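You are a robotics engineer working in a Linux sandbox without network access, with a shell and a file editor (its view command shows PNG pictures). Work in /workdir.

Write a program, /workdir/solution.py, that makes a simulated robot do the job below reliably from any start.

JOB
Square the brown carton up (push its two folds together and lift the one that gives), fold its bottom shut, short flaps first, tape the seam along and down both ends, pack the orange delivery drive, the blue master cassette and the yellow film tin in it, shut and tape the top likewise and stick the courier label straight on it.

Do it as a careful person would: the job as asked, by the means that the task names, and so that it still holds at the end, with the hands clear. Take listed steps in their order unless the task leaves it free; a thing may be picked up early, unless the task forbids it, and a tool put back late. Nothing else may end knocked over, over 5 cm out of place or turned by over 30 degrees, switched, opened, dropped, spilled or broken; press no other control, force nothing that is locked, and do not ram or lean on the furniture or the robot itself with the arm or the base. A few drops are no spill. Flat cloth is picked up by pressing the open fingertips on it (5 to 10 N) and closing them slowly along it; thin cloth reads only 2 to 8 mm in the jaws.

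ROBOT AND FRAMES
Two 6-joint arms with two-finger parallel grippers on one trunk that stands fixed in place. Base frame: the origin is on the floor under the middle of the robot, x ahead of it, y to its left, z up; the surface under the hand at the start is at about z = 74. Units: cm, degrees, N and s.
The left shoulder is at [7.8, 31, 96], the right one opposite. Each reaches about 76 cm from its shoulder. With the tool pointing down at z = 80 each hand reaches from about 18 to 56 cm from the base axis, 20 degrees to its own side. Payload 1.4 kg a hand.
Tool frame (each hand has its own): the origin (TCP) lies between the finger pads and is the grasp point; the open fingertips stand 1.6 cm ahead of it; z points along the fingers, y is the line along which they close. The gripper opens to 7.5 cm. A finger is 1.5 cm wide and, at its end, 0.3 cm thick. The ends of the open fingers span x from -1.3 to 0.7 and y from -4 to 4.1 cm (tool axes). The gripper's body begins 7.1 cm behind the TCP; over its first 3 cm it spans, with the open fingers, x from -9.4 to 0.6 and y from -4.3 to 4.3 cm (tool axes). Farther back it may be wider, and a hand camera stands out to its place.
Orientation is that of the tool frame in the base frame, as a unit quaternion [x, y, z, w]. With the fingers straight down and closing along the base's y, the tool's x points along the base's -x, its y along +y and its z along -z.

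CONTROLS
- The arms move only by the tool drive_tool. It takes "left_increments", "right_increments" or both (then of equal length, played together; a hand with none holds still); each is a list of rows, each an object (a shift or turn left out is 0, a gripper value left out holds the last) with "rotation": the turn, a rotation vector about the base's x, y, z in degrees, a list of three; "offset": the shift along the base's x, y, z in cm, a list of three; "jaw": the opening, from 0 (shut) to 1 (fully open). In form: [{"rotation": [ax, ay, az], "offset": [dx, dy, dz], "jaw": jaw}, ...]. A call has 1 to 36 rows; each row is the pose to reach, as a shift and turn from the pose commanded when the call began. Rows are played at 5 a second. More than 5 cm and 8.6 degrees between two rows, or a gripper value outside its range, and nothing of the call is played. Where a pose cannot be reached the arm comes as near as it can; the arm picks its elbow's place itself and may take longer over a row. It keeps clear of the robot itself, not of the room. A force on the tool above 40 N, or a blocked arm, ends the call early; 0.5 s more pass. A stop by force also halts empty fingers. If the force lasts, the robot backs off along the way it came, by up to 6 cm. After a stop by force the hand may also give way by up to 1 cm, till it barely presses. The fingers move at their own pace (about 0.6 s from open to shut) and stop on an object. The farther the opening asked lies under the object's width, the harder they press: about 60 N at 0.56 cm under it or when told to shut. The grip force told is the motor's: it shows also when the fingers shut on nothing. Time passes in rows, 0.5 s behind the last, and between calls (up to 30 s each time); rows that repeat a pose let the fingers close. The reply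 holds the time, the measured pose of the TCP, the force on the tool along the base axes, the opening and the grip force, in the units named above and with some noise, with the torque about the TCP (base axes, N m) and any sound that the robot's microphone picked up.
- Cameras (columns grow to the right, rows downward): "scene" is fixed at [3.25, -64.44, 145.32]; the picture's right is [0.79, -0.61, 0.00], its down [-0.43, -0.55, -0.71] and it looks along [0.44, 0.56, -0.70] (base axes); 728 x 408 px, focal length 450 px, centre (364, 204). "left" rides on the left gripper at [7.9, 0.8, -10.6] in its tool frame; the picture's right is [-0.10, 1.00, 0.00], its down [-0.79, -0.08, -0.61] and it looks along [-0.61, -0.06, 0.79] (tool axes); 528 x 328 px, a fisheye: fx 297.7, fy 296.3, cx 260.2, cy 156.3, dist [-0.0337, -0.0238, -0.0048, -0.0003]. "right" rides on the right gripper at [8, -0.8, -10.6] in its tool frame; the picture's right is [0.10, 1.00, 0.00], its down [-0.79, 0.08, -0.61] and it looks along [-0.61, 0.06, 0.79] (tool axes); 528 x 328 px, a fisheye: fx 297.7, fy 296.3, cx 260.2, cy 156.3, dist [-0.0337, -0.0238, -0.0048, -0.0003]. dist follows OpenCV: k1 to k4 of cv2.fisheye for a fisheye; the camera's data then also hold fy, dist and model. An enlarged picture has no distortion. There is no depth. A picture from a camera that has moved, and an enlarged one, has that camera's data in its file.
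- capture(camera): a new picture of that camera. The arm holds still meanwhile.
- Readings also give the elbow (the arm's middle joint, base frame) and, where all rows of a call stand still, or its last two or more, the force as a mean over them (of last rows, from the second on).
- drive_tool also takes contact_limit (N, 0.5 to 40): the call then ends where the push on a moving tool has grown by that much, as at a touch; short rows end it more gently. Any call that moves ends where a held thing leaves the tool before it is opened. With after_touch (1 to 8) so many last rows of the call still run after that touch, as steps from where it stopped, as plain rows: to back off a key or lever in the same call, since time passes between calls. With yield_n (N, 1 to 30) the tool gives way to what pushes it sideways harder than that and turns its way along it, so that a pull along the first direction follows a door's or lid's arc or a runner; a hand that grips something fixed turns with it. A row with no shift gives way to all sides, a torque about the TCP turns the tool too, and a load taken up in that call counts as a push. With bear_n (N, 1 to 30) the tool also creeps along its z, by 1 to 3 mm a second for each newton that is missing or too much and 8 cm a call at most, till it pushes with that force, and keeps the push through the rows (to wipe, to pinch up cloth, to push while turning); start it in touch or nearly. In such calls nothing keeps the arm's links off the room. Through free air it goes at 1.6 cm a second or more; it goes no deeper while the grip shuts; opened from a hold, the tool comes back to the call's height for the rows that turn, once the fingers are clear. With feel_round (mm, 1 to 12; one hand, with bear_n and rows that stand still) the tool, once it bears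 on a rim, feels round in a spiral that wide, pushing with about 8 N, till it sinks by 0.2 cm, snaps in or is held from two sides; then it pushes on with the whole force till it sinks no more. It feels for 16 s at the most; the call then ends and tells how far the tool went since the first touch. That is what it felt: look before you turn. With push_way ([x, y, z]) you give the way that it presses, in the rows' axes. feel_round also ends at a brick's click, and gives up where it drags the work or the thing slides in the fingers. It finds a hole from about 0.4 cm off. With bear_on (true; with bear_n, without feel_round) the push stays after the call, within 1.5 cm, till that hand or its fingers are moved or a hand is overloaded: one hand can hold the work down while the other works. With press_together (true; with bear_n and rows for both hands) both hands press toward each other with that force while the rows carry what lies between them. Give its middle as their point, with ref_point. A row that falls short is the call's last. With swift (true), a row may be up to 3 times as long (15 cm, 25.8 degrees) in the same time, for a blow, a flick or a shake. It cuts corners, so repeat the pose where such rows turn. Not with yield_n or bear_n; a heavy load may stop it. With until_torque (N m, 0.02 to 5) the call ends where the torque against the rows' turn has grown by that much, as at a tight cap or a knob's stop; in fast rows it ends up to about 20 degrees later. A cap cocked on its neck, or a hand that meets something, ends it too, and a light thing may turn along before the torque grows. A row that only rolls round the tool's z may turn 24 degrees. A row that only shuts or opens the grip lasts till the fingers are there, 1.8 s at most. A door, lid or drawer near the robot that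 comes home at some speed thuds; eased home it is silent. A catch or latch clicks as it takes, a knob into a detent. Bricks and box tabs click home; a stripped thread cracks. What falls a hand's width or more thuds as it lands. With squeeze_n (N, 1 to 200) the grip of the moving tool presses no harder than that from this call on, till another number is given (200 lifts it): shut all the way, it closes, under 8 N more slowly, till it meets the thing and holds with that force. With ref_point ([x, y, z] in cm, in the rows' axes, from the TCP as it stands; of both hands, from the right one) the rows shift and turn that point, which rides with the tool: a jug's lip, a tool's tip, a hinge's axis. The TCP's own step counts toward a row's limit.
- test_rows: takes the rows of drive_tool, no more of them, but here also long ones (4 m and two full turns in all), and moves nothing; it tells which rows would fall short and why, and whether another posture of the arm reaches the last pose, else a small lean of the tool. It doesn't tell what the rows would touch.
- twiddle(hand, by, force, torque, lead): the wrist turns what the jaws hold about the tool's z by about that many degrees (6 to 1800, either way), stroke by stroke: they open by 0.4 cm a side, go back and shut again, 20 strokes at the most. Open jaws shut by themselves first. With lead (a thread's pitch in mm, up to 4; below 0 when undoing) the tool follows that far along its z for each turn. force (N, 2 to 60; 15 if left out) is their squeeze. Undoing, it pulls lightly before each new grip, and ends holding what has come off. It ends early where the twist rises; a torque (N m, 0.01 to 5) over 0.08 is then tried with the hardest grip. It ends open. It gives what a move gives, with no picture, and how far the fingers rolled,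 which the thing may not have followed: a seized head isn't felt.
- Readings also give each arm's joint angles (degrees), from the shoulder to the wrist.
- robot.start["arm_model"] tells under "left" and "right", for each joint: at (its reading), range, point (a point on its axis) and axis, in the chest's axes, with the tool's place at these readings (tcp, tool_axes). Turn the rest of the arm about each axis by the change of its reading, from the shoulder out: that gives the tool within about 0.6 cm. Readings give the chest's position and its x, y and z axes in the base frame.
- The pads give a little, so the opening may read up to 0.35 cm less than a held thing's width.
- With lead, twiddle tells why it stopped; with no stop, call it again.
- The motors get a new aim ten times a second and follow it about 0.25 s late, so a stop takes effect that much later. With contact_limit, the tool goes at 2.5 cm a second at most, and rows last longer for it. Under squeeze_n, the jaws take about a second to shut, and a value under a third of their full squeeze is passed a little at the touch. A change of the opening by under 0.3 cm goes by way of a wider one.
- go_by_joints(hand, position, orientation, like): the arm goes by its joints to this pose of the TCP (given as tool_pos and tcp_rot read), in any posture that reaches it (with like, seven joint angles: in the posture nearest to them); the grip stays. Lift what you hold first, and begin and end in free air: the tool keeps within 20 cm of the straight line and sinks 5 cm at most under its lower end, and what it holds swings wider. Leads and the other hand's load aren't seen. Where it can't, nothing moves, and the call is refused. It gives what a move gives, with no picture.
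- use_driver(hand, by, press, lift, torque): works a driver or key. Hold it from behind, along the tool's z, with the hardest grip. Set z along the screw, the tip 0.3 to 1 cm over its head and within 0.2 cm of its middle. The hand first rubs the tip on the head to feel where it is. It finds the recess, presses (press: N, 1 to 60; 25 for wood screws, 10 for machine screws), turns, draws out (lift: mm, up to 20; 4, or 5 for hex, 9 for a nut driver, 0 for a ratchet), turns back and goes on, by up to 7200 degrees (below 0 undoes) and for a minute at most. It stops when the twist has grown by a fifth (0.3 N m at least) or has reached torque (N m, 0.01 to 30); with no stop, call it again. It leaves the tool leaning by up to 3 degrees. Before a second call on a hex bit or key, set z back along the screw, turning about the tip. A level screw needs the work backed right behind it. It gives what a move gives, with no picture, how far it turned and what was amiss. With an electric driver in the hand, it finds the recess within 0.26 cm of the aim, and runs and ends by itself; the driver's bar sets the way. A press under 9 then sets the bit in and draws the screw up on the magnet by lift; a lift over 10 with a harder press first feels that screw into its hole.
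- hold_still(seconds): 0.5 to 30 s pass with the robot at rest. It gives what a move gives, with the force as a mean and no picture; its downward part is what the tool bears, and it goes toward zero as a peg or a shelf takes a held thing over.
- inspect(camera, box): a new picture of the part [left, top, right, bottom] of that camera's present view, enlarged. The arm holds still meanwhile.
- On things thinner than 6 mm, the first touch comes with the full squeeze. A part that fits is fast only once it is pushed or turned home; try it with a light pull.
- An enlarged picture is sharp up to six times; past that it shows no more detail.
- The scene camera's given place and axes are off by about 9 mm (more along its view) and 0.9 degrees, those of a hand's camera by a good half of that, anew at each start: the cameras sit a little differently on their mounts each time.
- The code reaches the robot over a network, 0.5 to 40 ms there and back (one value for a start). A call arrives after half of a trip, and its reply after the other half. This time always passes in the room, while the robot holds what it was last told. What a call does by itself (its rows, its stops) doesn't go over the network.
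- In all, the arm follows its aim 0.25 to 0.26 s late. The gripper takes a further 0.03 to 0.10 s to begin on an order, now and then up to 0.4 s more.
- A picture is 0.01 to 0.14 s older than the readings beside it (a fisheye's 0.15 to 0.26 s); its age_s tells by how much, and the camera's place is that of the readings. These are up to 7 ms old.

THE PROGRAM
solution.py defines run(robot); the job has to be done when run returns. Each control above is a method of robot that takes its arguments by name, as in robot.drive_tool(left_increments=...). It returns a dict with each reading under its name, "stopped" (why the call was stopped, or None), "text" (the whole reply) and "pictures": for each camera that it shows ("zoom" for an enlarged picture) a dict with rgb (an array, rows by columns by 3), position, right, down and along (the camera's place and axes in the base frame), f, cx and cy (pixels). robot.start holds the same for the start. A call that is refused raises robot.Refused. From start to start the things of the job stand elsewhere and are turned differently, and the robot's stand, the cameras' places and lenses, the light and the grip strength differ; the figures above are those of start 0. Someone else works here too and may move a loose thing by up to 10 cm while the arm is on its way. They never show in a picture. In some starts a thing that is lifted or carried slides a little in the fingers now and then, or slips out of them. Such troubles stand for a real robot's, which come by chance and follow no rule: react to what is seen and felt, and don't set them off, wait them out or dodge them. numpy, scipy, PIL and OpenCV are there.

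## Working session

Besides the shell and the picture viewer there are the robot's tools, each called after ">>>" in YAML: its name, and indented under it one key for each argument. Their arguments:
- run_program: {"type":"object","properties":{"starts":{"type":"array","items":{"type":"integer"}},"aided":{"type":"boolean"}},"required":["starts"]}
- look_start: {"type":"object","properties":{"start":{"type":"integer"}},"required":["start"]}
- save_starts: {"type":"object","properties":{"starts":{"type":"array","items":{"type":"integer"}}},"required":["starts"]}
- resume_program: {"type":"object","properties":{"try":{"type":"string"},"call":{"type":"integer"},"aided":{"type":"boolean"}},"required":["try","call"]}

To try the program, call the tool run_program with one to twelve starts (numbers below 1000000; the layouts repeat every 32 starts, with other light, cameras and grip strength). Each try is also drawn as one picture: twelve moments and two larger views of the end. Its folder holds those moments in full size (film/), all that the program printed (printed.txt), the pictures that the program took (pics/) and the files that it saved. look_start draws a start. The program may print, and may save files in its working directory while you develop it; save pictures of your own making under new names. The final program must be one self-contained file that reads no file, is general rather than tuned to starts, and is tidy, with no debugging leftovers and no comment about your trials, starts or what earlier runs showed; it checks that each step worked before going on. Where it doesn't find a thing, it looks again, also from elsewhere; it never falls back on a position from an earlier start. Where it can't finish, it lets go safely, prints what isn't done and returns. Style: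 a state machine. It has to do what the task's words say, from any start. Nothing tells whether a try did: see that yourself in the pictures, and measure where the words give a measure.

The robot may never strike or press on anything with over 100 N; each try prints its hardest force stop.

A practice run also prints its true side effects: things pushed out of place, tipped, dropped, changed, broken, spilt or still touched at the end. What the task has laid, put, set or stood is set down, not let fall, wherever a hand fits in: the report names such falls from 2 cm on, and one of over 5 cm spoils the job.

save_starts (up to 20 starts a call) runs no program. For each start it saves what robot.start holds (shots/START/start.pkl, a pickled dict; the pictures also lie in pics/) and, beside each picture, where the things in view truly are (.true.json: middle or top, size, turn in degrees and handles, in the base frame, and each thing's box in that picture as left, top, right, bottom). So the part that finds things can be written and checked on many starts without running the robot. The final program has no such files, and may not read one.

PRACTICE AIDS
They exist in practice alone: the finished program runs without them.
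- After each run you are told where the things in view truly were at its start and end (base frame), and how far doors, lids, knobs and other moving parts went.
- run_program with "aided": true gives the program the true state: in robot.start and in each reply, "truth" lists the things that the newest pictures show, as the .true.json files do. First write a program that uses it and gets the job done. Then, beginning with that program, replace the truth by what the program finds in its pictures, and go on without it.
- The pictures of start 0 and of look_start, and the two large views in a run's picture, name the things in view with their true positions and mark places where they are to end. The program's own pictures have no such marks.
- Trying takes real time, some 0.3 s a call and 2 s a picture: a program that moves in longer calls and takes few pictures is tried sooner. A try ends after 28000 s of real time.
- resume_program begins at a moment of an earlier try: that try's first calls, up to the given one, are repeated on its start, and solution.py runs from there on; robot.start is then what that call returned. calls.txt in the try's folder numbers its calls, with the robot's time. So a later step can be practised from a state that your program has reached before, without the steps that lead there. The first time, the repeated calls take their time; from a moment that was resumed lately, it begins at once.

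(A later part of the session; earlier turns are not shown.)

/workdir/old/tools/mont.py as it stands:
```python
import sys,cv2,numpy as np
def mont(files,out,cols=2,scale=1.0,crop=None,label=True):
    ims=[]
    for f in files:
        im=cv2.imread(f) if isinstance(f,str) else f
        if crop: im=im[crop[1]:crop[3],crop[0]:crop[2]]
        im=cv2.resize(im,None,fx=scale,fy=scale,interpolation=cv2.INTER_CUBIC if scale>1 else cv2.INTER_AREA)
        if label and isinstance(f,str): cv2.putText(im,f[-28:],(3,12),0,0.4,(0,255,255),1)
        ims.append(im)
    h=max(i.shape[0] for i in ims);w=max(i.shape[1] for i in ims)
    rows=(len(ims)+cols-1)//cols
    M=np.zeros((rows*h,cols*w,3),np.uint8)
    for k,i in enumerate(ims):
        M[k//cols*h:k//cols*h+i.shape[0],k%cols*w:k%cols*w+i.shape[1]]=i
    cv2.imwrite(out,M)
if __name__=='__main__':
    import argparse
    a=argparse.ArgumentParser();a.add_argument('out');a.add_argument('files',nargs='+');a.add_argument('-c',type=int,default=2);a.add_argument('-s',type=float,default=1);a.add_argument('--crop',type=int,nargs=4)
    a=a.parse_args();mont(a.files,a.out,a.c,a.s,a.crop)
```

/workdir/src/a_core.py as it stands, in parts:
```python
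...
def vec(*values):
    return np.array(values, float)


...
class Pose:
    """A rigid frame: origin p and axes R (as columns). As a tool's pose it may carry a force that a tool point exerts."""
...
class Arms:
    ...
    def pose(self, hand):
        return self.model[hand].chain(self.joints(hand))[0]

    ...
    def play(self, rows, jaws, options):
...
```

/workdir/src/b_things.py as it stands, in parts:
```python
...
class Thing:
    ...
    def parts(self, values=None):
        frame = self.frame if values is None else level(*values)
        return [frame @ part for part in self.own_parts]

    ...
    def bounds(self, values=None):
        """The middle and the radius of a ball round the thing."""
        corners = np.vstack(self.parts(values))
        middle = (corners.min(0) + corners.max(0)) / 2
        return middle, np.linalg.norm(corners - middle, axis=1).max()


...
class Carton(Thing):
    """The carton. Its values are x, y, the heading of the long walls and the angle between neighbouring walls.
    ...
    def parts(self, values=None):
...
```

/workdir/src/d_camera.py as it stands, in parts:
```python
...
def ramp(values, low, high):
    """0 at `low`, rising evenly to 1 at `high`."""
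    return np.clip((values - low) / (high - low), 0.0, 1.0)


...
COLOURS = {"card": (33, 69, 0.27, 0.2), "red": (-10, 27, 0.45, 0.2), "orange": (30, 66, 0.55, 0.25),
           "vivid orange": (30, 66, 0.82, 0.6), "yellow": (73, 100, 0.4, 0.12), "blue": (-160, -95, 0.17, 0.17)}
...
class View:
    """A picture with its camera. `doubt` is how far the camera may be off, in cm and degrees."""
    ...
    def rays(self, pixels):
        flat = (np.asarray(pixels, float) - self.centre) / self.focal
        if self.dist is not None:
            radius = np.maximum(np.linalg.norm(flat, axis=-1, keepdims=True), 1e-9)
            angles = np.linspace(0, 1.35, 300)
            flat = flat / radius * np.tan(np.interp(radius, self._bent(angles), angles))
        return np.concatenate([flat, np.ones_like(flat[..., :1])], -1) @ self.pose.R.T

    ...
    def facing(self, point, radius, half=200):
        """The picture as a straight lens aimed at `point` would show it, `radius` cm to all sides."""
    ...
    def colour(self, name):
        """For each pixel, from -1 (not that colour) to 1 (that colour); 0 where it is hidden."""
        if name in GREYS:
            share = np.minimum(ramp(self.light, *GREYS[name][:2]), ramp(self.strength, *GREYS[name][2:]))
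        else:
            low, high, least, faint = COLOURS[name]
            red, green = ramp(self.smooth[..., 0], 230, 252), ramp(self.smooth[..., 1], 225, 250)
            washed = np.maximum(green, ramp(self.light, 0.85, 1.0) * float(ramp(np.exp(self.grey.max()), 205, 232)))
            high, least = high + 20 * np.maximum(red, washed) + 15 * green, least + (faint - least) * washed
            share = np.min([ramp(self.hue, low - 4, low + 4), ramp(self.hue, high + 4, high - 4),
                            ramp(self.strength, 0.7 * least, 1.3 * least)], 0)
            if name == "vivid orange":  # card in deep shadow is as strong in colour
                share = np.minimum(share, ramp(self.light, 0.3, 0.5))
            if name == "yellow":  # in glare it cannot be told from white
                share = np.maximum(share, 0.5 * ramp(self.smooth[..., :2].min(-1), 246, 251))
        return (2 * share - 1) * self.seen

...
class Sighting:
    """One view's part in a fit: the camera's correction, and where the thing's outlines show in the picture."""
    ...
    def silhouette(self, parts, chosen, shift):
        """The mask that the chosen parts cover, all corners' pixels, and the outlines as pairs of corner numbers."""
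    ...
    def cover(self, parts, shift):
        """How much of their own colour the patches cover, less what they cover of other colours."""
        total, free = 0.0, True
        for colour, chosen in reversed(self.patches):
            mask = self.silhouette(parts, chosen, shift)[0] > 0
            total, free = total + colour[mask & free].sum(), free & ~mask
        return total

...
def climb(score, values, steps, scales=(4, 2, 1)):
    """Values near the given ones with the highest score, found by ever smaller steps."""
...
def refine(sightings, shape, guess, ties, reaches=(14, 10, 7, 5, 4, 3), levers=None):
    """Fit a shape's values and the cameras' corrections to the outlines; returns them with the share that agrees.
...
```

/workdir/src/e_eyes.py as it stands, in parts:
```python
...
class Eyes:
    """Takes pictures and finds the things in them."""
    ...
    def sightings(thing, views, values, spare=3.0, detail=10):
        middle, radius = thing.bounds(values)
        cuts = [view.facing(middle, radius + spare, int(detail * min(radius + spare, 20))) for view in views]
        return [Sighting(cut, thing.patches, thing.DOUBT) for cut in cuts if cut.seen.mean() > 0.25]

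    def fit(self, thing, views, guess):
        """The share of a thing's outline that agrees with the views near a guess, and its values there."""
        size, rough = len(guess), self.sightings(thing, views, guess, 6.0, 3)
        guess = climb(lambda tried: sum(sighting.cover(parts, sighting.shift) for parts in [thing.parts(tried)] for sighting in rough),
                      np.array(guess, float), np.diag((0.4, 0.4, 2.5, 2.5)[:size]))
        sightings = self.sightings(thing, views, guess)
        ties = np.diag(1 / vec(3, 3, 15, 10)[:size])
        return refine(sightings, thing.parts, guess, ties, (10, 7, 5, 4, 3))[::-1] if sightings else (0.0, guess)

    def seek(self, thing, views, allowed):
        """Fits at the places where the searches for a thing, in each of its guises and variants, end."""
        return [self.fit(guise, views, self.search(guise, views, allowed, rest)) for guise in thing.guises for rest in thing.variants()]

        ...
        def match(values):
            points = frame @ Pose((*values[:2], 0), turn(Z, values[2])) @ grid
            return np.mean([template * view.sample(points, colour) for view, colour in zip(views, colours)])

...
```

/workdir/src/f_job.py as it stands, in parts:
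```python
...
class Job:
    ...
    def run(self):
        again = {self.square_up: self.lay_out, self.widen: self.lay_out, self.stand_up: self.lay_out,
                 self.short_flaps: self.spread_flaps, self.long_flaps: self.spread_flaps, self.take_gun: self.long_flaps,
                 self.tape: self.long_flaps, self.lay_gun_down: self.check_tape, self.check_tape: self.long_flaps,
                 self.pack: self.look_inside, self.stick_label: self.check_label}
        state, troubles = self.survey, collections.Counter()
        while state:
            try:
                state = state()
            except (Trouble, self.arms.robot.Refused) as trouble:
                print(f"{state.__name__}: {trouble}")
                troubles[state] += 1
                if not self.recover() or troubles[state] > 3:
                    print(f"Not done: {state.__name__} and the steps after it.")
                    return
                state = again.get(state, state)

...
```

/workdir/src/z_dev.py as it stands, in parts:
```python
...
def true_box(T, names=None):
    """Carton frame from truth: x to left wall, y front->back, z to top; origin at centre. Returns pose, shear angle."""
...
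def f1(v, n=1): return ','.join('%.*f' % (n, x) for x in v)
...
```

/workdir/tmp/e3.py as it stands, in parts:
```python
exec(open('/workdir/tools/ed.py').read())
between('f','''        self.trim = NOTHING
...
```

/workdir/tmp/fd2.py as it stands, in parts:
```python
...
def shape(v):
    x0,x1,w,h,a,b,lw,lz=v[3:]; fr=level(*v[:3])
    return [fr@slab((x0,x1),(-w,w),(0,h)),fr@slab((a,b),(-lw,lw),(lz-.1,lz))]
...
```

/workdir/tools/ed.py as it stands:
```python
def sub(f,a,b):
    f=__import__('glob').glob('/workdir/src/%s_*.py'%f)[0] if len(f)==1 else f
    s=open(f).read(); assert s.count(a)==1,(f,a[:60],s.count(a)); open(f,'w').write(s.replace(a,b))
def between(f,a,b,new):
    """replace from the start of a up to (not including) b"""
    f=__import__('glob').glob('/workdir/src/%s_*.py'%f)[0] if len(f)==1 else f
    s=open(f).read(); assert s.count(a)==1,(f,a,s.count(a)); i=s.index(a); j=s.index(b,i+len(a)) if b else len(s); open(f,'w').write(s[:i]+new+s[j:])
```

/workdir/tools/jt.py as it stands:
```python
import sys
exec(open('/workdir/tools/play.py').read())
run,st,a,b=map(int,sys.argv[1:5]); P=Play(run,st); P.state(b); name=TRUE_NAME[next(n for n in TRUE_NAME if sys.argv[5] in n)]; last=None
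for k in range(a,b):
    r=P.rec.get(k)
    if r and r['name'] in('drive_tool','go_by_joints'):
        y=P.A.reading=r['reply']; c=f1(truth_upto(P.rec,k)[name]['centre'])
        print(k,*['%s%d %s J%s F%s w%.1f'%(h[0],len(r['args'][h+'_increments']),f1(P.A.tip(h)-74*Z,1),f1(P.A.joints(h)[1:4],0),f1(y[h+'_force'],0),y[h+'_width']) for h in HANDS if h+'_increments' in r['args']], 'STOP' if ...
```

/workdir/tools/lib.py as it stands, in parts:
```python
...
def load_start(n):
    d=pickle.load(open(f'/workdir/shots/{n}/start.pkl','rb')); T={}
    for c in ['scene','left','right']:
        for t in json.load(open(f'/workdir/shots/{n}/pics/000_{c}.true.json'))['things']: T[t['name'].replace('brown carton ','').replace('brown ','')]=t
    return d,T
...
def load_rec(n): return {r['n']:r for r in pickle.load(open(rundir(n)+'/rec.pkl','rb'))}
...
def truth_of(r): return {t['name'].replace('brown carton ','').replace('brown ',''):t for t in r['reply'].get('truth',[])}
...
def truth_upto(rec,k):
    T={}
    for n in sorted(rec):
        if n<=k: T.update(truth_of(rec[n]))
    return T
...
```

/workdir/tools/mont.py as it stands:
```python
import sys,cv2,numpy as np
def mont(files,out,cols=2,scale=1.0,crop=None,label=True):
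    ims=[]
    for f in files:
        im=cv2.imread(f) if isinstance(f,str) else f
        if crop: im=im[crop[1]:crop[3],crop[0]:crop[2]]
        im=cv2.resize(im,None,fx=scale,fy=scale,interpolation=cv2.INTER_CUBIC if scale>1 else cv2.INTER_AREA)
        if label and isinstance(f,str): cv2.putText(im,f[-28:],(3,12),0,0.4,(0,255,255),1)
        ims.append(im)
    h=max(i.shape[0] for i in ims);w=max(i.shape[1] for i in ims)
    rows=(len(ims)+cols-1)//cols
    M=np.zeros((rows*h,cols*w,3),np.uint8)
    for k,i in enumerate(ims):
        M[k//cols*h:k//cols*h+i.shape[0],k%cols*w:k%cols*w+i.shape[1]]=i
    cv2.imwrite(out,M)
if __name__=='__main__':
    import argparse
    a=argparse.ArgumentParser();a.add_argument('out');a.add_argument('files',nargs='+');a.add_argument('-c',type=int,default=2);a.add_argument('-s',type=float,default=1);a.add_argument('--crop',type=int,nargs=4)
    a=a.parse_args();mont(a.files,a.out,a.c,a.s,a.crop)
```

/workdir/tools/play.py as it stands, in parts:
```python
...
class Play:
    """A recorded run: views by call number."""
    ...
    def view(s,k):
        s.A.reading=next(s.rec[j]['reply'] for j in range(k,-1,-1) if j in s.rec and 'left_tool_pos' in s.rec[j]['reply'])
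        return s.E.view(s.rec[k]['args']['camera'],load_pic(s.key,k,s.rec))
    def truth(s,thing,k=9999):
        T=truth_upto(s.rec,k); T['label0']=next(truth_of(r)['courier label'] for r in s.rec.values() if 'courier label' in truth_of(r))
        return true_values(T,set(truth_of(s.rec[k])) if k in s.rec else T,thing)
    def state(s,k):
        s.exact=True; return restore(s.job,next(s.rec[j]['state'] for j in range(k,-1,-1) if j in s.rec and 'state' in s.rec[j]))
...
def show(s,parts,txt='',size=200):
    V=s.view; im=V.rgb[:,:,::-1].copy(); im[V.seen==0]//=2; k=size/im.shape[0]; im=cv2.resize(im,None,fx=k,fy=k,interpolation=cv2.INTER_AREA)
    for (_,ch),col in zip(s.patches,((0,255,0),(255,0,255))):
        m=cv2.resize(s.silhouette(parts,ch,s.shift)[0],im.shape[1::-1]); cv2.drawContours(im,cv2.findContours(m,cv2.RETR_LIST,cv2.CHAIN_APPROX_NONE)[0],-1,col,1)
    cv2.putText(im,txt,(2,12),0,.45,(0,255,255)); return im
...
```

```bash
cd /workdir && cat > tools/sf.py <<'EOF'
exec(open('/workdir/tools/lib.py').read())
import re,sys
for d in sorted(glob.glob('/workdir/runs/%s_start*'%sys.argv[1])):
    run,st=map(int,re.findall(r'(\d+)_start(\d+)',d)[0]); rec=load_rec((run,st))
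    L=[(int(l.split()[0]),float(l.split()[2])) for l in open(d+'/shares.txt') if ' lag ' in l]; ks=dict(L); o=[]
    for k,_ in L:
        if k-1 not in ks and k+2 in ks:
            T0=truth_upto(rec,k-1); B0,_=true_box(T0); ax=B0.R[:,0]*np.sign(B0.R[1,0]); s=[]
            for j in range(k,k+4):
                B,_=true_box(truth_upto(rec,j),set(truth_of(rec[j]))); s.append((B.p-B0.p)@ax)
            o.append(f1(s)+' lag %.1f'%max(ks.get(j,0) for j in range(k,k+4)))
    print(st,' | '.join(o))
EOF
python3 tools/sf.py '08[234]'
```

```text
26 1.0,0.5,0.8,0.2 lag 1.6 | 0.1,0.1,0.1,0.0 lag 1.7
29 0.3,0.2,0.2,-0.4 lag 1.8 | 0.1,0.1,0.3,-0.5 lag 1.8
54 0.2,-0.1,0.0,-0.4 lag 1.7 | 0.0,0.0,0.2,-0.1 lag 1.8
55 0.3,0.6,0.6,-0.7 lag 1.7 | 0.2,0.2,0.4,0.2 lag 1.7
56 0.1,-0.2,-0.1,-0.5 lag 1.7 | 0.2,0.2,0.3,0.2 lag 1.9
57 0.2,0.2,0.3,-0.6 lag 2.0 | 0.1,0.1,0.1,0.0 lag 1.3
58 0.4,0.3,0.4,-0.0 lag 1.7
59 
60 0.0,-0.3,-0.1,-0.8 lag 1.7 | 0.1,0.1,0.3,0.2 lag 1.7
61 0.4,0.1,0.1,-0.4 lag 1.7 | 0.1,0.1,0.3,0.2 lag 1.6
62 0.3,0.2,0.3,-0.3 lag 1.8 | 0.1,0.1,0.1,0.0 lag 1.8
63 0.2,-0.1,-0.0,-0.6 lag 1.8 | 0.2,0.2,0.2,0.1 lag 1.5
128 0.7,0.5,0.8,-0.1 lag 1.9 | 0.1,0.1,0.1,0.1 lag 1.5
130 0.3,-0.0,0.1,-0.5 lag 1.6 | 0.1,0.1,0.3,0.2 lag 1.5
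131 -0.1,-0.5,-0.1,-0.5 lag 1.8 | 0.4,0.2,0.5,0.4 lag 1.8
132 0.2,-0.2,-0.1,-0.6 lag 1.4 | 0.2,0.1,0.1,0.0 lag 1.6
135 2.0,1.9,2.0,0.8 lag 1.8 | 0.3,0.3,0.4,0.3 lag 1.4
136 
137 0.5,0.3,0.3,-0.2 lag 1.8 | 0.2,0.1,0.2,0.1 lag 1.6
139 0.0,-0.5,-0.1,-0.5 lag 1.8 | 0.0,0.0,0.0,-0.0 lag 1.7
146 1.1,0.5,0.8,0.6 lag 1.6 | 0.2,0.2,0.2,0.2 lag 1.5
158 0.7,0.5,0.6,0.1 lag 1.8 | 0.2,0.2,0.2,0.1 lag 1.7
58 0.3,0.3,0.4,-0.2 lag 1.7 | 0.2,0.1,0.1,-0.0 lag 1.6
59 0.1,0.0,0.2,-0.7 lag 1.7 | 0.3,0.3,0.6,0.1 lag 2.8
129 0.3,0.2,0.3,-0.0 lag 2.0 | 0.4,0.4,0.4,0.4 lag 1.8
133 0.1,0.1,0.2,-0.4 lag 1.8 | 0.1,0.1,0.1,-0.1 lag 1.7
134 0.2,-0.0,0.1,-0.7 lag 1.7 | -0.0,-0.1,-0.1,-0.3 lag 1.5
136 0.3,0.1,0.2,-0.3 lag 1.6 | 0.1,0.1,0.1,0.1 lag 1.9
138 1.1,1.0,1.0,0.1 lag 3.2 | 0.3,4.5,7.7,7.7 lag 3.6 | -1.4,-1.4,-1.3,-2.0 lag 1.8
140 -0.1,-0.4,-0.0,-0.4 lag 1.8 | 0.1,0.1,0.3,-0.2 lag 1.7
141 0.1,-0.1,-0.0,-0.6 lag 1.7 | 0.0,-0.1,-0.1,-0.2 lag 1.4
142 0.1,-0.2,-0.1,-0.8 lag 1.8 | 0.2,0.1,0.1,-0.1 lag 1.6
143 0.1,-0.2,-0.0,-0.5 lag 1.6 | 0.2,0.2,0.3,0.2 lag 1.6
144 0.7,0.4,0.6,0.2 lag 1.7 | 0.2,-0.0,0.2,0.1 lag 2.1
145 0.4,0.3,0.4,-0.2 lag 1.9 | 0.3,0.2,0.3,0.1 lag 1.7
147 0.1,-0.4,-0.1,-0.5 lag 1.5 | -0.0,-0.4,-0.3,-0.4 lag 1.6
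```

```bash
cd /workdir && grep carton runs/084_start138/shares.txt | cut -d' ' -f1,3- | tr '\n' ';'; echo; for d in runs/08[234]_start*; do echo -n "${d#runs/}:"; grep carton $d/shares.txt | awk '{n++; s+=$(NF-1); if($(NF-1)<0.6)b++} END{if(n)printf "%.2f/%d ",s/n,b}'; done; cat tools/pv.py
```

```text
109 0.99 0.3,0.2,0.1,0.3;119 0.96 0.2,0.0,0.0,-0.4;129 0.94 0.2,0.0,-0.0,-0.3;146 0.97 0.3,0.1,-0.2,-0.1;153 0.95 0.3,0.1,-0.2,-0.0;166 0.95 0.2,0.1,-0.0,-0.4;173 0.96 0.2,0.2,-0.0,-0.4;183 0.95 0.2,-0.0,0.0,-0.6;200 0.96 0.2,0.2,-0.1,-0.3;207 0.95 0.3,0.1,-0.2,-0.0;220 0.96 0.2,0.2,0.1,-0.5;227 0.96 0.2,0.2,0.1,-0.5;237 0.96 0.2,0.0,0.1,-0.4;256 0.78 0.3,0.0,-0.1,0.7;270 0.53 0.7,1.0,-2.3,10.6;285 0.49 0.9,1.8,-2.2,9.3;299 0.77 0.4,0.2,-0.5,-0.3;388 0.84 0.3,0.3,-0.2,-0.0;409 0.86 0.6,0.4,-0.1,0.2;426 0.76 0.1,0.5,0.2,-2.7;453 0.75 0.4,0.6,0.4,-3.0;480 0.72 0.5,0.6,0.3,-4.6;507 0.73 0.5,0.5,0.4,-3.9;517 0.82 0.2,0.4,-0.1,-2.2;542 0.66 0.4,0.5,0.2,-0.4;549 0.78 0.4,0.5,-0.0,1.5;563 0.77 0.4,0.2,-0.4,0.4;573 0.76 0.3,0.2,-0.5,1.4;588 0.81 0.3,0.3,-0.5,1.4;602 0.84 0.3,0.3,-0.4,-0.1;690 0.82 0.4,0.2,-0.2,-0.3;727 0.83 0.3,0.1,-0.3,-0.3;
082_start26:0.79/1 082_start29:0.81/0 082_start54:0.80/0 082_start55:0.78/2 082_start56:0.85/0 082_start57:0.85/0 082_start58:0.76/0 082_start59:082_start60:0.82/0 082_start61:0.78/1 082_start62:0.87/0 082_start63:0.83/0 083_start128:0.86/0 083_start130:0.80/2 083_start131:0.83/0 083_start132:0.87/0 083_start135:0.73/2 083_start136:0.77/0 083_start137:0.84/0 083_start139:0.84/0 083_start146:0.79/2 083_start158:0.78/1 083_start58:0.82/0 083_start59:0.79/1 084_start129:0.85/0 084_start133:0.83/0 084_start134:0.83/0 084_start136:0.62/4 084_start138:0.84/2 084_start140:0.81/0 084_start141:0.85/0 084_start142:0.84/0 084_start143:0.83/0 084_start144:0.80/0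 084_start145:0.75/1 084_start147:0.79/0 """views from saved pictures, with the current sources"""
import json,glob,os,re,numpy as np
from PIL import Image
exec(''.join(open(f).read()+'\n' for f in sorted(glob.glob('/workdir/src/[a-f]_*.py'))))
def pic(f):
    d=json.load(open(f[:-4]+'.json')); d['rgb']=np.array(Image.open(f).convert('RGB')); return d
def view(f,opening=7.5):
    cam=f[:-4].split('_')[-1]; v=View.of(pic(f),(0.2,0.2) if cam=='scene' else (0.15,0.35)); v.camera=cam
    if cam!='scene':
        s=1 if cam=='left' else -1; pose=v.pose
        v.pose=Pose((7.95,.8*s,-10.6),Rotation.from_matrix(np.array([(-.1*s,1,0),(-.79,-.08*s,-.61),(-.61,-.06*s,.79)]).T).as_matrix())
        v.seen[int(v.project(vec(0.6,0,-5.8))[1]):]=0; g=Sighting(v,{'dark':range(4)})
        v.seen&=1-cv2.dilate(g.silhouette(finger_parts(opening),range(4),g.shift)[0],np.ones((15,15),np.uint8)); v.pose=pose
    return v
def files(run): return sorted(glob.glob('/workdir/runs/%s/pics/*.png'%run))
def seq(fs): return ''.join(f[:-4].split('_')[-1][0] for f in fs)
```

```bash
cd /workdir && sed -i 's/troubles\[state\] > 3/troubles[state] > 5/' src/f_job.py; sed -n 1,16p runs/084_start136/log.txt | cut -c1-170; grep -n "#3[3-9][0-9]" runs/084_start136/log.txt | cut -c1-190; grep "carton\|tin" runs/084_start136/shares.txt | grep -v area | sed 's/brown carton/c/; s/film //' | tr '\n' ';'; echo; python3 tools/jt.py 84 136 83 135 tin | cut -c1-110 | head -40; grep "contrast" runs/084_start143/log.txt; grep carton runs/084_start145/shares.txt | head -9 | cut -d' ' -f1,3- | tr '\n' ';'; sed -n 1,9p runs/084_start145/log.txt | cut -c1-150
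```

```text
  #43 see feeder  0.41 err 0.3,0.3,-6.6
#52 t57 == survey  box 48.3,-18.1,74.6 y-23 r0 p90 th2
#65 t73 == turn_gun  box 48.3,-18.1,74.6 y-23 r0 p90 th2
#65 t73 == plan  box 48.3,-18.1,74.6 y-23 r0 p90 th2
  front 38 flat 46,-1 tape 46,-3 -28 pack 47,12 60
  ROOM -1.1 drag.plan.pinching {'pitch': 53, 'share': 1.0}
  #83 see tin  0.46 err 1.0,0.4,0.0
  ROOM -3.8 drag.plan.pinching {'pitch': 53, 'share': 1.0}
  #93 see tin NO 0.08 err -9.5,17.2,0.0
  #98 see tin NO 0.03 err -14.3,12.7,0.0
  #103 see tin NO 0.24 err -12.0,17.3,0.0
  ROOM -2.2 drag.plan.pinching {'pitch': 53, 'share': 1.0}
  ROOM -3.2 drag.plan.pinching {'pitch': 53, 'share': 1.0}
#158 t189 == clear  box 48.2,-18.1,74.6 y-23 r0 p90 th2
  #175 see carton  0.40 err -2.6,-0.2,-0.1,9.1
#175 t208 == lay_out  box 47.6,-7.5,74.6 y0 r0 p90 th2
34:  #336 contrast 31 41 59 54 50 47 43 45 45 46 47 50 50 50 50 50 50 50 48
35:  #336 contrast 79 79 71
36:  #336 contrast 14 11 0
37:#339 t459 == check_tape L[-0.2,2.8,7.0] F-1,0,0 w0.0|  box 46.2,-3.2,85.4 y62 r0 p180 th87 bot 95/96/90/90 top 0/0/6/0
38:  #351 see carton NO 0.30 err -3.1,0.1,-2.9,25.0
39:  #358 see carton NO 0.13 err -4.6,1.1,5.6,-32.6
40:#368 t504 == turn_over L[-0.3,3.3,10.7] F-0,-0,-1 w0.0|  box 46.8,-3.3,79.0 y-90 r-0 p0 th87 bot 94/96/90/90 top 0/1/6/1
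41:#399 t552 == pack L[3.4,-0.9,9.4] F-0,1,2 w6.7|  box 48.0,11.3,79.0 y-31 r0 p0 th87 bot 90/95/90/90 top 0/1/5/0
49 tin 0.58 0.5,-0.5,0.0;83 tin 0.46 1.0,0.4,0.0;93 tin 0.08 -9.5,17.2,0.0;98 tin 0.03 -14.3,12.7,0.0;103 tin 0.24 -12.0,17.3,0.0;120 tin 0.64 0.2,-0.2,0.0;125 tin 0.64 0.5,-0.1,0.0;134 tin 0.58 0.1,-0.1,0.0;137 tin 0.71 0.1,-0.2,-0.0;146 tin 0.62 -0.1,0.4,0.0;165 carton 0.76 0.0,-0.2,0.1,-0.1;175 carton 0.40 -2.6,-0.2,-0.1,9.1;194 carton 0.83 0.2,-0.3,-0.1,0.4;207 carton 0.68 0.3,0.0,0.3,0.1;221 carton 0.60 0.4,-0.1,0.5,0.4;235 carton 0.56 -0.2,-0.0,0.6,1.5;330 carton 0.67 -0.1,-0.2,-0.0,1.5;351 carton 0.30 -3.1,0.1,-2.9,25.0;358 carton 0.13 -4.6,1.1,5.6,-32.6;365 carton 0.61 -0.4,0.3,-0.1,5.2;382 carton 0.67 -0.1,-0.0,-0.5,-2.6;409 carton 0.71 0.2,0.1,-0.3,-0.2;413 tin 0.69 -0.1,0.4,0.0;416 tin 0.91 -0.5,0.5,-0.0;436 carton 0.65 0.1,0.0,-0.4,-2.7;475 carton 0.70 0.1,0.2,-0.3,-0.6;485 carton 0.80 -0.0,0.0,-0.2,-2.3;500 carton 0.80 0.0,0.1,-0.4,-0.6;514 carton 0.64 -0.6,0.1,0.3,8.6;625 carton 0.64 -0.7,0.1,0.2,9.2;667 carton 0.64 -0.8,0.1,-0.1,9.1;
84 r4 72.6,-4.4,5.5 J84,22,22 F3,1,-0 w7.5  70.5,2.8,75.0
85 r4 72.7,-4.2,2.0 J88,22,18 F-1,-1,2 w7.5  
86 r1 72.8,-4.3,2.0 J88,22,18 F-1,-0,-0 w0.0  
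87 r24 57.2,13.5,1.6 J72,55,3 F-5,-6,1 w0.0  70.5,2.9,75.0
88 r1 57.3,13.4,1.7 J71,55,3 F-1,-2,0 w7.5  
89 r2 57.1,13.3,6.1 J66,55,9 F0,-1,-1 w7.5  
90 r15 34.1,-35.6,21.1 J-2,109,58 F4,0,2 w7.5  
91 l8 52.7,13.8,10.8 J55,49,66 F-8,3,-2 w7.5  
94 l4 49.3,20.6,14.1 J40,68,64 F7,-1,0 w7.5  
99 l8 43.6,10.4,12.2 J29,91,45 F0,0,1 w7.5  
104 l6 34.1,29.9,20.8 J1,106,63 F2,-0,1 w7.5  
105 r2 32.7,-36.4,21.0 J-1,108,63 F0,-1,0 w7.5  
111 l3 38.5,19.1,23.4 J15,85,70 F-3,2,-2 w7.5  
112 r5 35.2,-16.9,23.4 J10,91,69 F-2,-2,-2 w7.5  
116 l7 59.8,7.5,8.0 J48,77,15 F0,0,1 w7.5  
121 r5 33.8,-35.9,21.1 J-3,110,59 F2,1,2 w7.5  
122 l4 71.9,2.3,6.0 J81,26,19 F-7,3,1 w7.5  
123 l5 56.2,8.8,15.0 J43,65,42 F6,-4,1 w7.5  
126 l5 72.1,2.3,6.2 J83,23,21 F-7,2,0 w7.5  
127 l4 71.6,2.1,1.7 J86,26,16 F3,-1,-1 w7.5  
128 l1 71.5,2.1,1.4 J86,26,16 F-0,1,1 w5.4  70.4,3.0,75.1
129 l14 60.5,9.6,1.4 J52,98,-23 F3,-2,-1 w5.4  59.7,10.2,75.1
130 l1 60.4,9.7,1.2 J52,98,-23 F1,-0,-1 w7.5  59.7,10.2,75.0
131 l2 60.3,9.9,5.9 J45,98,-15 F-1,0,-1 w7.5  
132 l5 54.4,12.4,10.0 J48,65,47 F4,-2,1 w7.5  
  #280 contrast 0 49 66 65 62 58 54 50 50 54 52 57 54 55 55 55 56 55 51
  #280 contrast 85 78 83
  #280 contrast 6 5 4
  #580 contrast 41 56 58 60 58 56 55 55 55 55 55 55 56 55 55 55 52 53 61
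  #580 contrast 66 55 48
  #580 contrast 14 11 10
120 0.90 0.2,0.1,0.1,-0.4;130 0.91 0.2,-0.0,0.1,-0.7;140 0.83 0.3,-0.0,0.1,-0.8;150 0.81 0.2,-0.1,0.1,-1.0;172 0.81 0.2,-0.1,0.2,-0.8;179 0.84 0.2,-0.1,0.2,-0.9;198 0.83 0.2,-0.1,-0.0,0.0;211 0.76 0.4,-0.1,0.1,0.1;226 0.72 0.4,-0.0,-0.1,0.7;#53 t57 == survey  box 46.3,-14.9,74.6 y-35 r0 p90 th2
#66 t72 == turn_gun  box 46.3,-14.9,74.6 y-35 r0 p90 th2
#66 t72 == plan  box 46.3,-14.9,74.6 y-35 r0 p90 th2
  front 33 flat 42,-7 tape 44,-5 -28 pack 40,7 60
#113 t120 == clear  box 46.3,-14.9,74.6 y-35 r0 p90 th2
!! #153 lay_out: the flat carton did not slide to its place
#153 t169    L[11.5,3.7,-1.3] F0,2,-1 w0.0| R[-11.2,3.7,-1.1] F0,3,-1 w0.0|  box 43.2,-13.4,74.6 y-2 r0 p90 th2
#179 t196 == lay_out  box 43.2,-13.4,74.6 y-2 r0 p90 th2
#198 t230 == square_up L[9.7,12.9,-8.4] F0,-0,0 w7.5| R[-10.9,16.8,-10.4] F-0,2,-0 w7.5|  box 42.4,-12.2,79.7 y-5 r0 p90 th54
```

```bash
cd /workdir && cat > tmp/cw.py <<'EOF'
exec(open('/workdir/tools/play.py').read())
import sys
rows=[]
for arg in sys.argv[1:]:
    run,st,k=map(int,arg.split(':')); P=Play(run,st); P.state(min(j for j in P.rec if 'state' in P.rec[j] and j>=k)); C=P.job.carton; t=P.truth(C,k)
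    V=[P.view(j) for j in P.shots if k-4<=j<=k]; ims=[]
    for s in P.E.sightings(C,V,t):
        a=show(s,C.parts(t),'%d %.0f'%(k,np.exp(s.view.grey.max())),210); m=cv2.resize(((s.patches[0][0]+1)*127).astype(np.uint8),a.shape[1::-1]); ims+=[a,cv2.cvtColor(m,cv2.COLOR_GRAY2BGR)]
    rows.append(np.hstack(ims+[0*ims[0]]*(6-len(ims))))
cv2.imwrite('tmp/cw.png',np.vstack(rows))
EOF
python3 tmp/cw.py 84:136:175 84:136:351 84:138:270 84:138:285
```

```text
(no output)
```

View /workdir/tmp/cw.png

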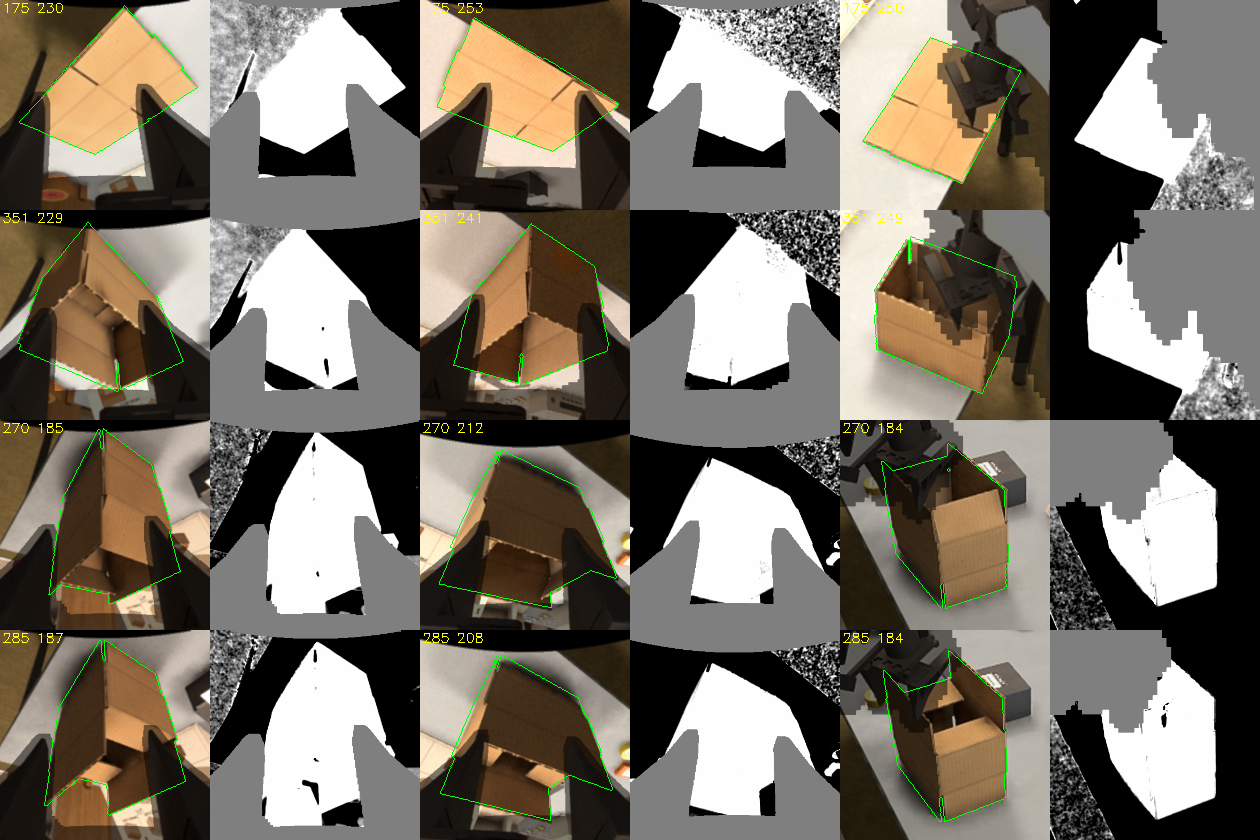

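```bash
cd /workdir && cat > tools/cset.py <<'EOF'
# cache of carton views (cuts) with truth from aided runs
import re,sys
exec(open('/workdir/tools/play.py').read())
os.makedirs('/workdir/tmp/cset',exist_ok=True); n=0
for d in sorted(glob.glob('/workdir/runs/%s_start*/shares.txt'%sys.argv[1])):
    run,st=map(int,re.findall(r'(\d+)_start(\d+)',d)[0]); P=Play(run,st); sk=[j for j in P.rec if 'state' in P.rec[j]]
    for i,l in enumerate(open(d)):
        m=re.match(r'(\d+) (?:brown )?carton (\S+) (\S+)',l)
        if not m: continue
        k=int(m[1]); e=np.array(m[3].split(','),float)
        if float(m[2])>.66 and (abs(e)<(1,1,3,7)).all() and k%9: continue
        P.state(min([j for j in sk if j>=k] or [max(sk)])); C=P.job.carton
        try: t=P.truth(C,k)
        except Exception: continue
        mid,rad=C.bounds(t); V=[P.view(j).facing(mid,rad+7,260) for j in P.shots if k-4<=j<=k]
        pickle.dump(dict(t=t,e=e,share=float(m[2]),attrs={a:b for a,b in C.__dict__.items() if isinstance(b,(int,float,bool,np.number))},V=[dict(rgb=c.rgb,seen=c.seen,p=c.pose.p,R=c.pose.R,f=c.focal,c=c.centre,doubt=c.doubt,grey=c.grey) for c in V]),open('/workdir/tmp/cset/%d_%d_%d.pkl'%(run,st,k),'wb')); n+=1
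print(n)
EOF
(timeout 570 python3 tools/cset.py '08[23]' & timeout 570 python3 tools/cset.py 084; wait); sed -n '/^class Carton/,/^class Solids/p' src/b_things.py; cat runs/08[234]_start*/shares.txt | grep carton | wc -l
```

```text
62
58
class Carton(Thing):
    """The carton. Its values are x, y, the heading of the long walls and the angle between neighbouring walls.

    `lying`, it rests on a long wall, whose middle x and y give. Standing, it rests on open flaps or (`floored`) on
    its shut bottom; `short` and `long` then tell how far the upper flaps are folded, from 0 (open) to 90 (shut).
    """

    LENGTH, WIDTH, CARD, FLAP, SHORT_HINGE, LONG_HINGE = 20.0, 13.0, 0.35, 6.65, 4.45, 4.8
    FLAT, AJAR, SLANTED = 2.0, 14.0, 48.0  # between the walls: as it comes, once the creases have given, and sprung back from square
    CREASED, SPRUNG = 28.0, 45.0  # the short flaps once they hold the carton square, and the long ones when let go

    def __init__(self):
        super().__init__("carton", [], {"card": range(9)})
        self.lying, self.floored, self.taped, self.short, self.long = True, False, False, 0, 0

    @property
    def waist(self):
        """Height of the standing walls' middle over the table."""
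        return self.LONG_HINGE + (0.3 if self.floored else self.FLAP)

    @property
    def lid(self):
        """Height of the shut long flaps over the table."""
        return self.waist + self.LONG_HINGE + self.CARD / 2

    def variants(self):
        return [[self.FLAT], [self.SLANTED / 2], [self.SLANTED]] if self.lying else super().variants()

    def parts(self, values=None):
        x, y, yaw, corner = self.values if values is None else values
        across = spoke(180 - corner)
        short, long = across * self.WIDTH / 2, X * self.LENGTH / 2
        frame = (level(x, y, yaw, self.CARD) @ Pose(R=turn(X, 90)) @ Pose(short) if self.lying
                 else level(x, y, yaw, self.waist))
        walls = ((long, short, np.cross(across, Z), self.SHORT_HINGE, self.short), (short, long, Y, self.LONG_HINGE, self.long))
        skin = self.CARD * max(across[1], 0.3)
        plates = [block(NOTHING, long + skin * X, short + skin * across, Z * self.LONG_HINGE)]
        for (middle, half, normal, hinge, upper), side in itertools.product(walls, (1, -1)):
            out = side * normal
            centre = side * middle + out * self.CARD / 2
            for end, angle in ((Z, upper), (-Z, 90 * self.floored)):
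                c, s, _ = spoke(angle)
                leaf = (c * end - s * out) * self.FLAP / 2
                plates.append(block(centre + end * hinge + leaf, half - 0.3 * unit(half), leaf,
                                    (c * out + s * end) * self.CARD / 2))
        return list(frame @ np.array(plates))


class Solids:
647
```

```bash
cd /workdir && cat > tools/cload.py <<'EOF'
exec(open('/workdir/tools/lib.py').read())
import sys
def cload(f):
    d=pickle.load(open(f,'rb')); C=Carton(); C.__dict__.update(d['attrs']); C.values=d['t']
    return d,C,[View(v['rgb'],Pose(v['p'],v['R']),v['f'],v['c'],v['doubt'],seen=v['seen'],grey=v['grey']) for v in d['V']]
FILES=sorted(glob.glob('/workdir/tmp/cset/*.pkl'))
EOF
cat > tmp/ch.py <<'EOF'
exec(open('/workdir/tools/cload.py').read())
H={b:[] for b in range(3)}; FL=[]; bad=[]
for f in FILES:
    d,C,V=cload(f)
    if d['share']<.6 or (abs(d['e'])>(1,1,3,7)).any(): bad.append('%s %.2f %s'%(os.path.basename(f)[:-4],d['share'],f1(d['e'])))
    for v in V:
        s=Sighting(v,C.patches); m=(cv2.erode(s.silhouette(C.parts(),range(9),s.shift)[0],np.ones((25,25),np.uint8))>0)&(v.seen>0)&(v.smooth.max(-1)<230)&(v.strength>.27)
        for b,(lo,hi) in enumerate(((0,.3),(.3,.55),(.55,9))):
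            x=v.hue[m&(v.light>lo)&(v.light<hi)]
            if len(x)>1500: H[b].append((*np.percentile(x,(50,90)),np.median(v.strength[m&(v.light>lo)&(v.light<hi)])))
        r=v.rays(np.stack(np.meshgrid(range(521),range(521)),-1)); hit=v.pose.p+r*((74-v.pose.p[2])/r[...,2:]); fm=(hit[...,0]<20)&(r[...,2]<-.3)&(v.seen>0)&(v.strength>.27)&(cv2.dilate(s.silhouette(C.parts(),range(9),s.shift)[0],np.ones((25,25),np.uint8))==0)
        if fm.sum()>1500: FL.append((np.median(v.hue[fm]),np.median(v.light[fm]),np.median(v.strength[fm])))
for b in H: print('card',b,len(H[b]),np.percentile(H[b],(1,10,50,90,99),axis=0).round(2).T.tolist())
print('floor',len(FL),np.percentile(FL,(1,10,50,90,99),axis=0).round(2).T.tolist()); print('; '.join(bad))
EOF
python3 tmp/ch.py
```

```text
card 0 168 [[33.72, 50.19, 56.07, 57.75, 60.03], [51.07, 56.34, 59.23, 61.31, 63.0], [0.51, 0.62, 0.75, 0.9, 1.02]]
card 1 252 [[48.47, 51.43, 54.69, 56.45, 57.97], [52.31, 54.26, 57.27, 59.86, 64.48], [0.4, 0.47, 0.55, 0.68, 0.75]]
card 2 339 [[49.76, 52.05, 54.56, 56.52, 58.23], [51.93, 54.58, 56.41, 58.51, 62.35], [0.31, 0.36, 0.47, 0.52, 0.57]]
floor 136 [[66.75, 67.51, 69.66, 70.99, 71.51], [0.21, 0.23, 0.42, 0.6, 0.64], [0.45, 0.48, 0.51, 0.58, 0.66]]
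82_26_183 0.46 1.2,0.8,-1.2,-2.0; 82_55_169 0.56 0.4,1.4,-2.7,5.9; 82_55_176 0.49 0.6,0.6,-0.3,-0.0; 82_61_191 0.57 0.5,1.6,-0.2,15.6; 83_130_153 0.56 1.0,0.1,-0.0,-1.0; 83_130_168 0.59 1.1,0.1,0.4,-1.0; 83_135_152 0.54 0.4,1.6,-0.3,12.1; 83_135_271 0.56 0.3,0.5,0.6,0.2; 83_146_165 0.46 0.4,0.3,-2.8,1.5; 83_146_179 0.56 0.6,-0.1,-0.4,-0.6; 83_158_177 0.57 0.5,1.6,-0.7,15.9; 83_59_301 0.20 -0.6,-0.4,-21.8,32.7; 84_136_175 0.40 -2.6,-0.2,-0.1,9.1; 84_136_235 0.56 -0.2,-0.0,0.6,1.5; 84_136_351 0.30 -3.1,0.1,-2.9,25.0; 84_136_358 0.13 -4.6,1.1,5.6,-32.6; 84_136_514 0.64 -0.6,0.1,0.3,8.6; 84_136_625 0.64 -0.7,0.1,0.2,9.2; 84_136_667 0.64 -0.8,0.1,-0.1,9.1; 84_138_270 0.53 0.7,1.0,-2.3,10.6; 84_138_285 0.49 0.9,1.8,-2.2,9.3; 84_143_153 0.67 1.2,-0.1,-1.6,-1.4; 84_143_167 0.76 1.1,-0.1,-1.0,-0.4; 84_144_135 0.91 1.1,0.6,-0.2,0.0; 84_144_187 0.79 1.2,0.8,-0.5,0.1; 84_144_194 0.68 1.2,0.6,-0.5,-0.1; 84_144_208 0.76 1.2,0.8,-0.3,0.1; 84_144_222 0.82 1.1,0.7,-0.7,-0.2; 84_144_236 0.83 1.1,0.7,-0.1,-0.2; 84_144_350 0.83 1.1,0.8,0.2,0.8; 84_145_280 0.58 0.4,-0.0,0.2,0.1
```

```bash
cd /workdir && cat > tools/ctest.py <<'EOF'
exec(open('/workdir/tools/cload.py').read())
E=Eyes(None,None)
for arg in sys.argv[1:]:
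    lo,hi,extra=map(float,arg.split(',')); COLOURS['card']=(lo,hi,.27,.2); R=[]; names=[]
    for n,f in enumerate(FILES):
        d,C,V=cload(f); rng=np.random.default_rng(n)
        if d['share']>.66 and n%3: continue
        g=d['t']+rng.normal(size=4)*(.8,.8,2.5,4*(d['t'][3]>10)); fits=[E.fit(C,V,g)]
        if extra and fits[0][0]<.7:
            fits.append(refine(E.sightings(C,V,g),C.parts,g,np.diag(1/vec(3,3,15,10)),(20,14,10,7,5,4,3))[::-1])
        sh,v=max(fits,key=lambda x:x[0]); R.append((sh,*(v-d['t']))); names.append(os.path.basename(f)[3:-4])
    R=np.array(R); bad=(abs(R[:,1:])>(1.4,1.1,2.5,6)).any(1)
    print(arg,len(R),'share %.3f n<.5 %d'%(R[:,0].mean(),(R[:,0]<.5).sum()),'bad',bad.sum(),['%s %.2f %s'%(names[i],R[i,0],f1(R[i,1:])) for i in np.flatnonzero(bad)],flush=True)
EOF
(timeout 570 python3 tools/ctest.py 33,69,0 33,64,0 > /tmp/a.txt &  timeout 570 python3 tools/ctest.py 42,64,0 33,64,1 > /tmp/b.txt; wait); cat /tmp/a.txt /tmp/b.txt
```

```text
33,69,0 64 share 0.654 n<.5 10 bad 5 ['136_175 0.40 -2.3,-0.2,-0.1,8.1', '136_358 0.43 -3.4,-0.2,0.0,-10.1', '136_514 0.47 -0.5,0.0,0.2,6.5', '136_625 0.64 -1.2,0.3,0.2,9.6', '138_285 0.49 0.6,0.8,-2.6,8.4']
33,64,0 64 share 0.678 n<.5 8 bad 1 ['138_285 0.49 0.6,0.8,-2.6,8.3']
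42,64,0 64 share 0.674 n<.5 10 bad 3 ['130_168 0.49 0.7,0.8,-2.5,5.2', '158_177 0.58 0.5,1.6,-0.7,15.6', '138_285 0.49 0.6,0.8,-2.6,8.3']
33,64,1 64 share 0.698 n<.5 4 bad 0 []
```

```bash
cd /workdir && cat > /tmp/e.py <<'EOF'
exec(open('/workdir/tools/ed.py').read())
sub('d','''            if name == "vivid orange":''','''            if name == "card":  # the floor is darker and a little yellower
                share = np.minimum(share, np.maximum(ramp(self.hue, 68, 60), ramp(self.light, 0.7, 0.9)))
            if name == "vivid orange":''')
between('e','''        guess = climb(lambda tried: sum(sighting.cover''','''    def seek(''','''        covering = climb(lambda tried: sum(sighting.cover(parts, sighting.shift) for parts in [thing.parts(tried)] for sighting in rough),
                         np.array(guess, float), np.diag((0.4, 0.4, 2.5, 2.5)[:size]))
        best, ties = (0.0, covering), np.diag(1 / vec(3, 3, 15, 10)[:size])
        for values, wide in ((covering, ()), (guess, (20, 14))):  # things of the same colour behind it can mislead the first
            if best[0] < 0.7 and (sightings := self.sightings(thing, views, values)):
                best = max(best, refine(sightings, thing.parts, values, ties, (*wide, 10, 7, 5, 4, 3))[::-1], key=lambda fit: fit[0])
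        return best

''')
EOF
python3 /tmp/e.py; sed -n '/def fit/,/def seek/p' src/e_eyes.py; cat tools/itemtest.py tools/itcmp.py; sed -n '/^class Gun/,/^class Feeder/p' src/b_things.py
```

```text
    def fit(self, thing, views, guess):
        """The share of a thing's outline that agrees with the views near a guess, and its values there."""
        size, rough = len(guess), self.sightings(thing, views, guess, 6.0, 3)
        covering = climb(lambda tried: sum(sighting.cover(parts, sighting.shift) for parts in [thing.parts(tried)] for sighting in rough),
                         np.array(guess, float), np.diag((0.4, 0.4, 2.5, 2.5)[:size]))
        best, ties = (0.0, covering), np.diag(1 / vec(3, 3, 15, 10)[:size])
        for values, wide in ((covering, ()), (guess, (20, 14))):  # things of the same colour behind it can mislead the first
            if best[0] < 0.7 and (sightings := self.sightings(thing, views, values)):
                best = max(best, refine(sightings, thing.parts, values, ties, (*wide, 10, 7, 5, 4, 3))[::-1], key=lambda fit: fit[0])
        return best

    def seek(self, thing, views, allowed):
import sys; __name__='x'; exec(open('/workdir/tmp/tops.py').read())
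E=Eyes(None,None); out={}
def one(k):
    d=D[k]; it=IT[d['name']]; v=V(d); it.values=d['t']+np.random.default_rng(k[2]).normal(0,(.7,.7,8)); F=[]
    fits=[E.fit(it,[v],it.values)]
    if fits[0][0]<.75: fits+=E.seek(it,[v],np.linalg.norm(E.MAP-it.frame.p,axis=-1)<14)
    sh,val=max(fits,key=lambda f:f[0]); return sh,np.linalg.norm((val-d['t'])[:2])
for k,d in D.items():
    if d['cam']!='scene' and (np.exp(d['grey']).max()>200 or k[2]%4==0): out[k]=one(k)
pickle.dump(out,open('/workdir/tmp/it_%s.pkl'%sys.argv[1],'wb'))
import pickle,numpy as np
a,b=(pickle.load(open('/workdir/tmp/it_%s.pkl'%n,'rb')) for n in 'ab'); D=pickle.load(open('/workdir/tmp/items.pkl','rb'))
for nm in ('delivery drive','film tin','master cassette'):
    ks=[k for k in a if D[k]['name']==nm]; A,B=np.array([a[k] for k in ks]),np.array([b[k] for k in ks]); print(nm,len(ks),A.mean(0).round(2),B.mean(0).round(2))
    print('  ',' '.join('%d/%d:%.2f>%.2f(%.1f)'%(k[1],k[2],a[k][0],*b[k]) for k in ks if min(a[k][0],b[k][0])<.62 or b[k][0]<a[k][0]-.08))
class Gun(Thing):
    """The tape gun, lying on its side: the origin is under the middle of the roll and the handle points along -x."""

    YAWS = range(-180, 180, 6)
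    ROLLER, GRIP, MIDDLE, WEIGHT = vec(10.7, -5.85, 2.9), vec(-9.7, -2.55, 2.9), vec(-1.9, -0.85, 2.9), 4.7
    SLIDING_HOLD = Pose(GRIP, turn(Y, -30) @ DOWN)
    TAPING_HOLD = Pose(GRIP, turn(Y, -30) @ turn(Z, 180) @ DOWN)

    def __init__(self):
        roll, hub, roller = drum(0, 0, 5.15, (0.5, 5.3)), drum(0, 0, 3.65, (5.3, 5.5)), drum(*self.ROLLER[:2], 1.25, (0.4, 5.4))
        handle = slab((-18.75, -6.7), (-3.55, -1.55), (1.3, 4.5))
        super().__init__("tape gun", [roll, hub, handle, roller], {"orange": [0], "red": [2, 1]})


class Feeder(Thing):
```

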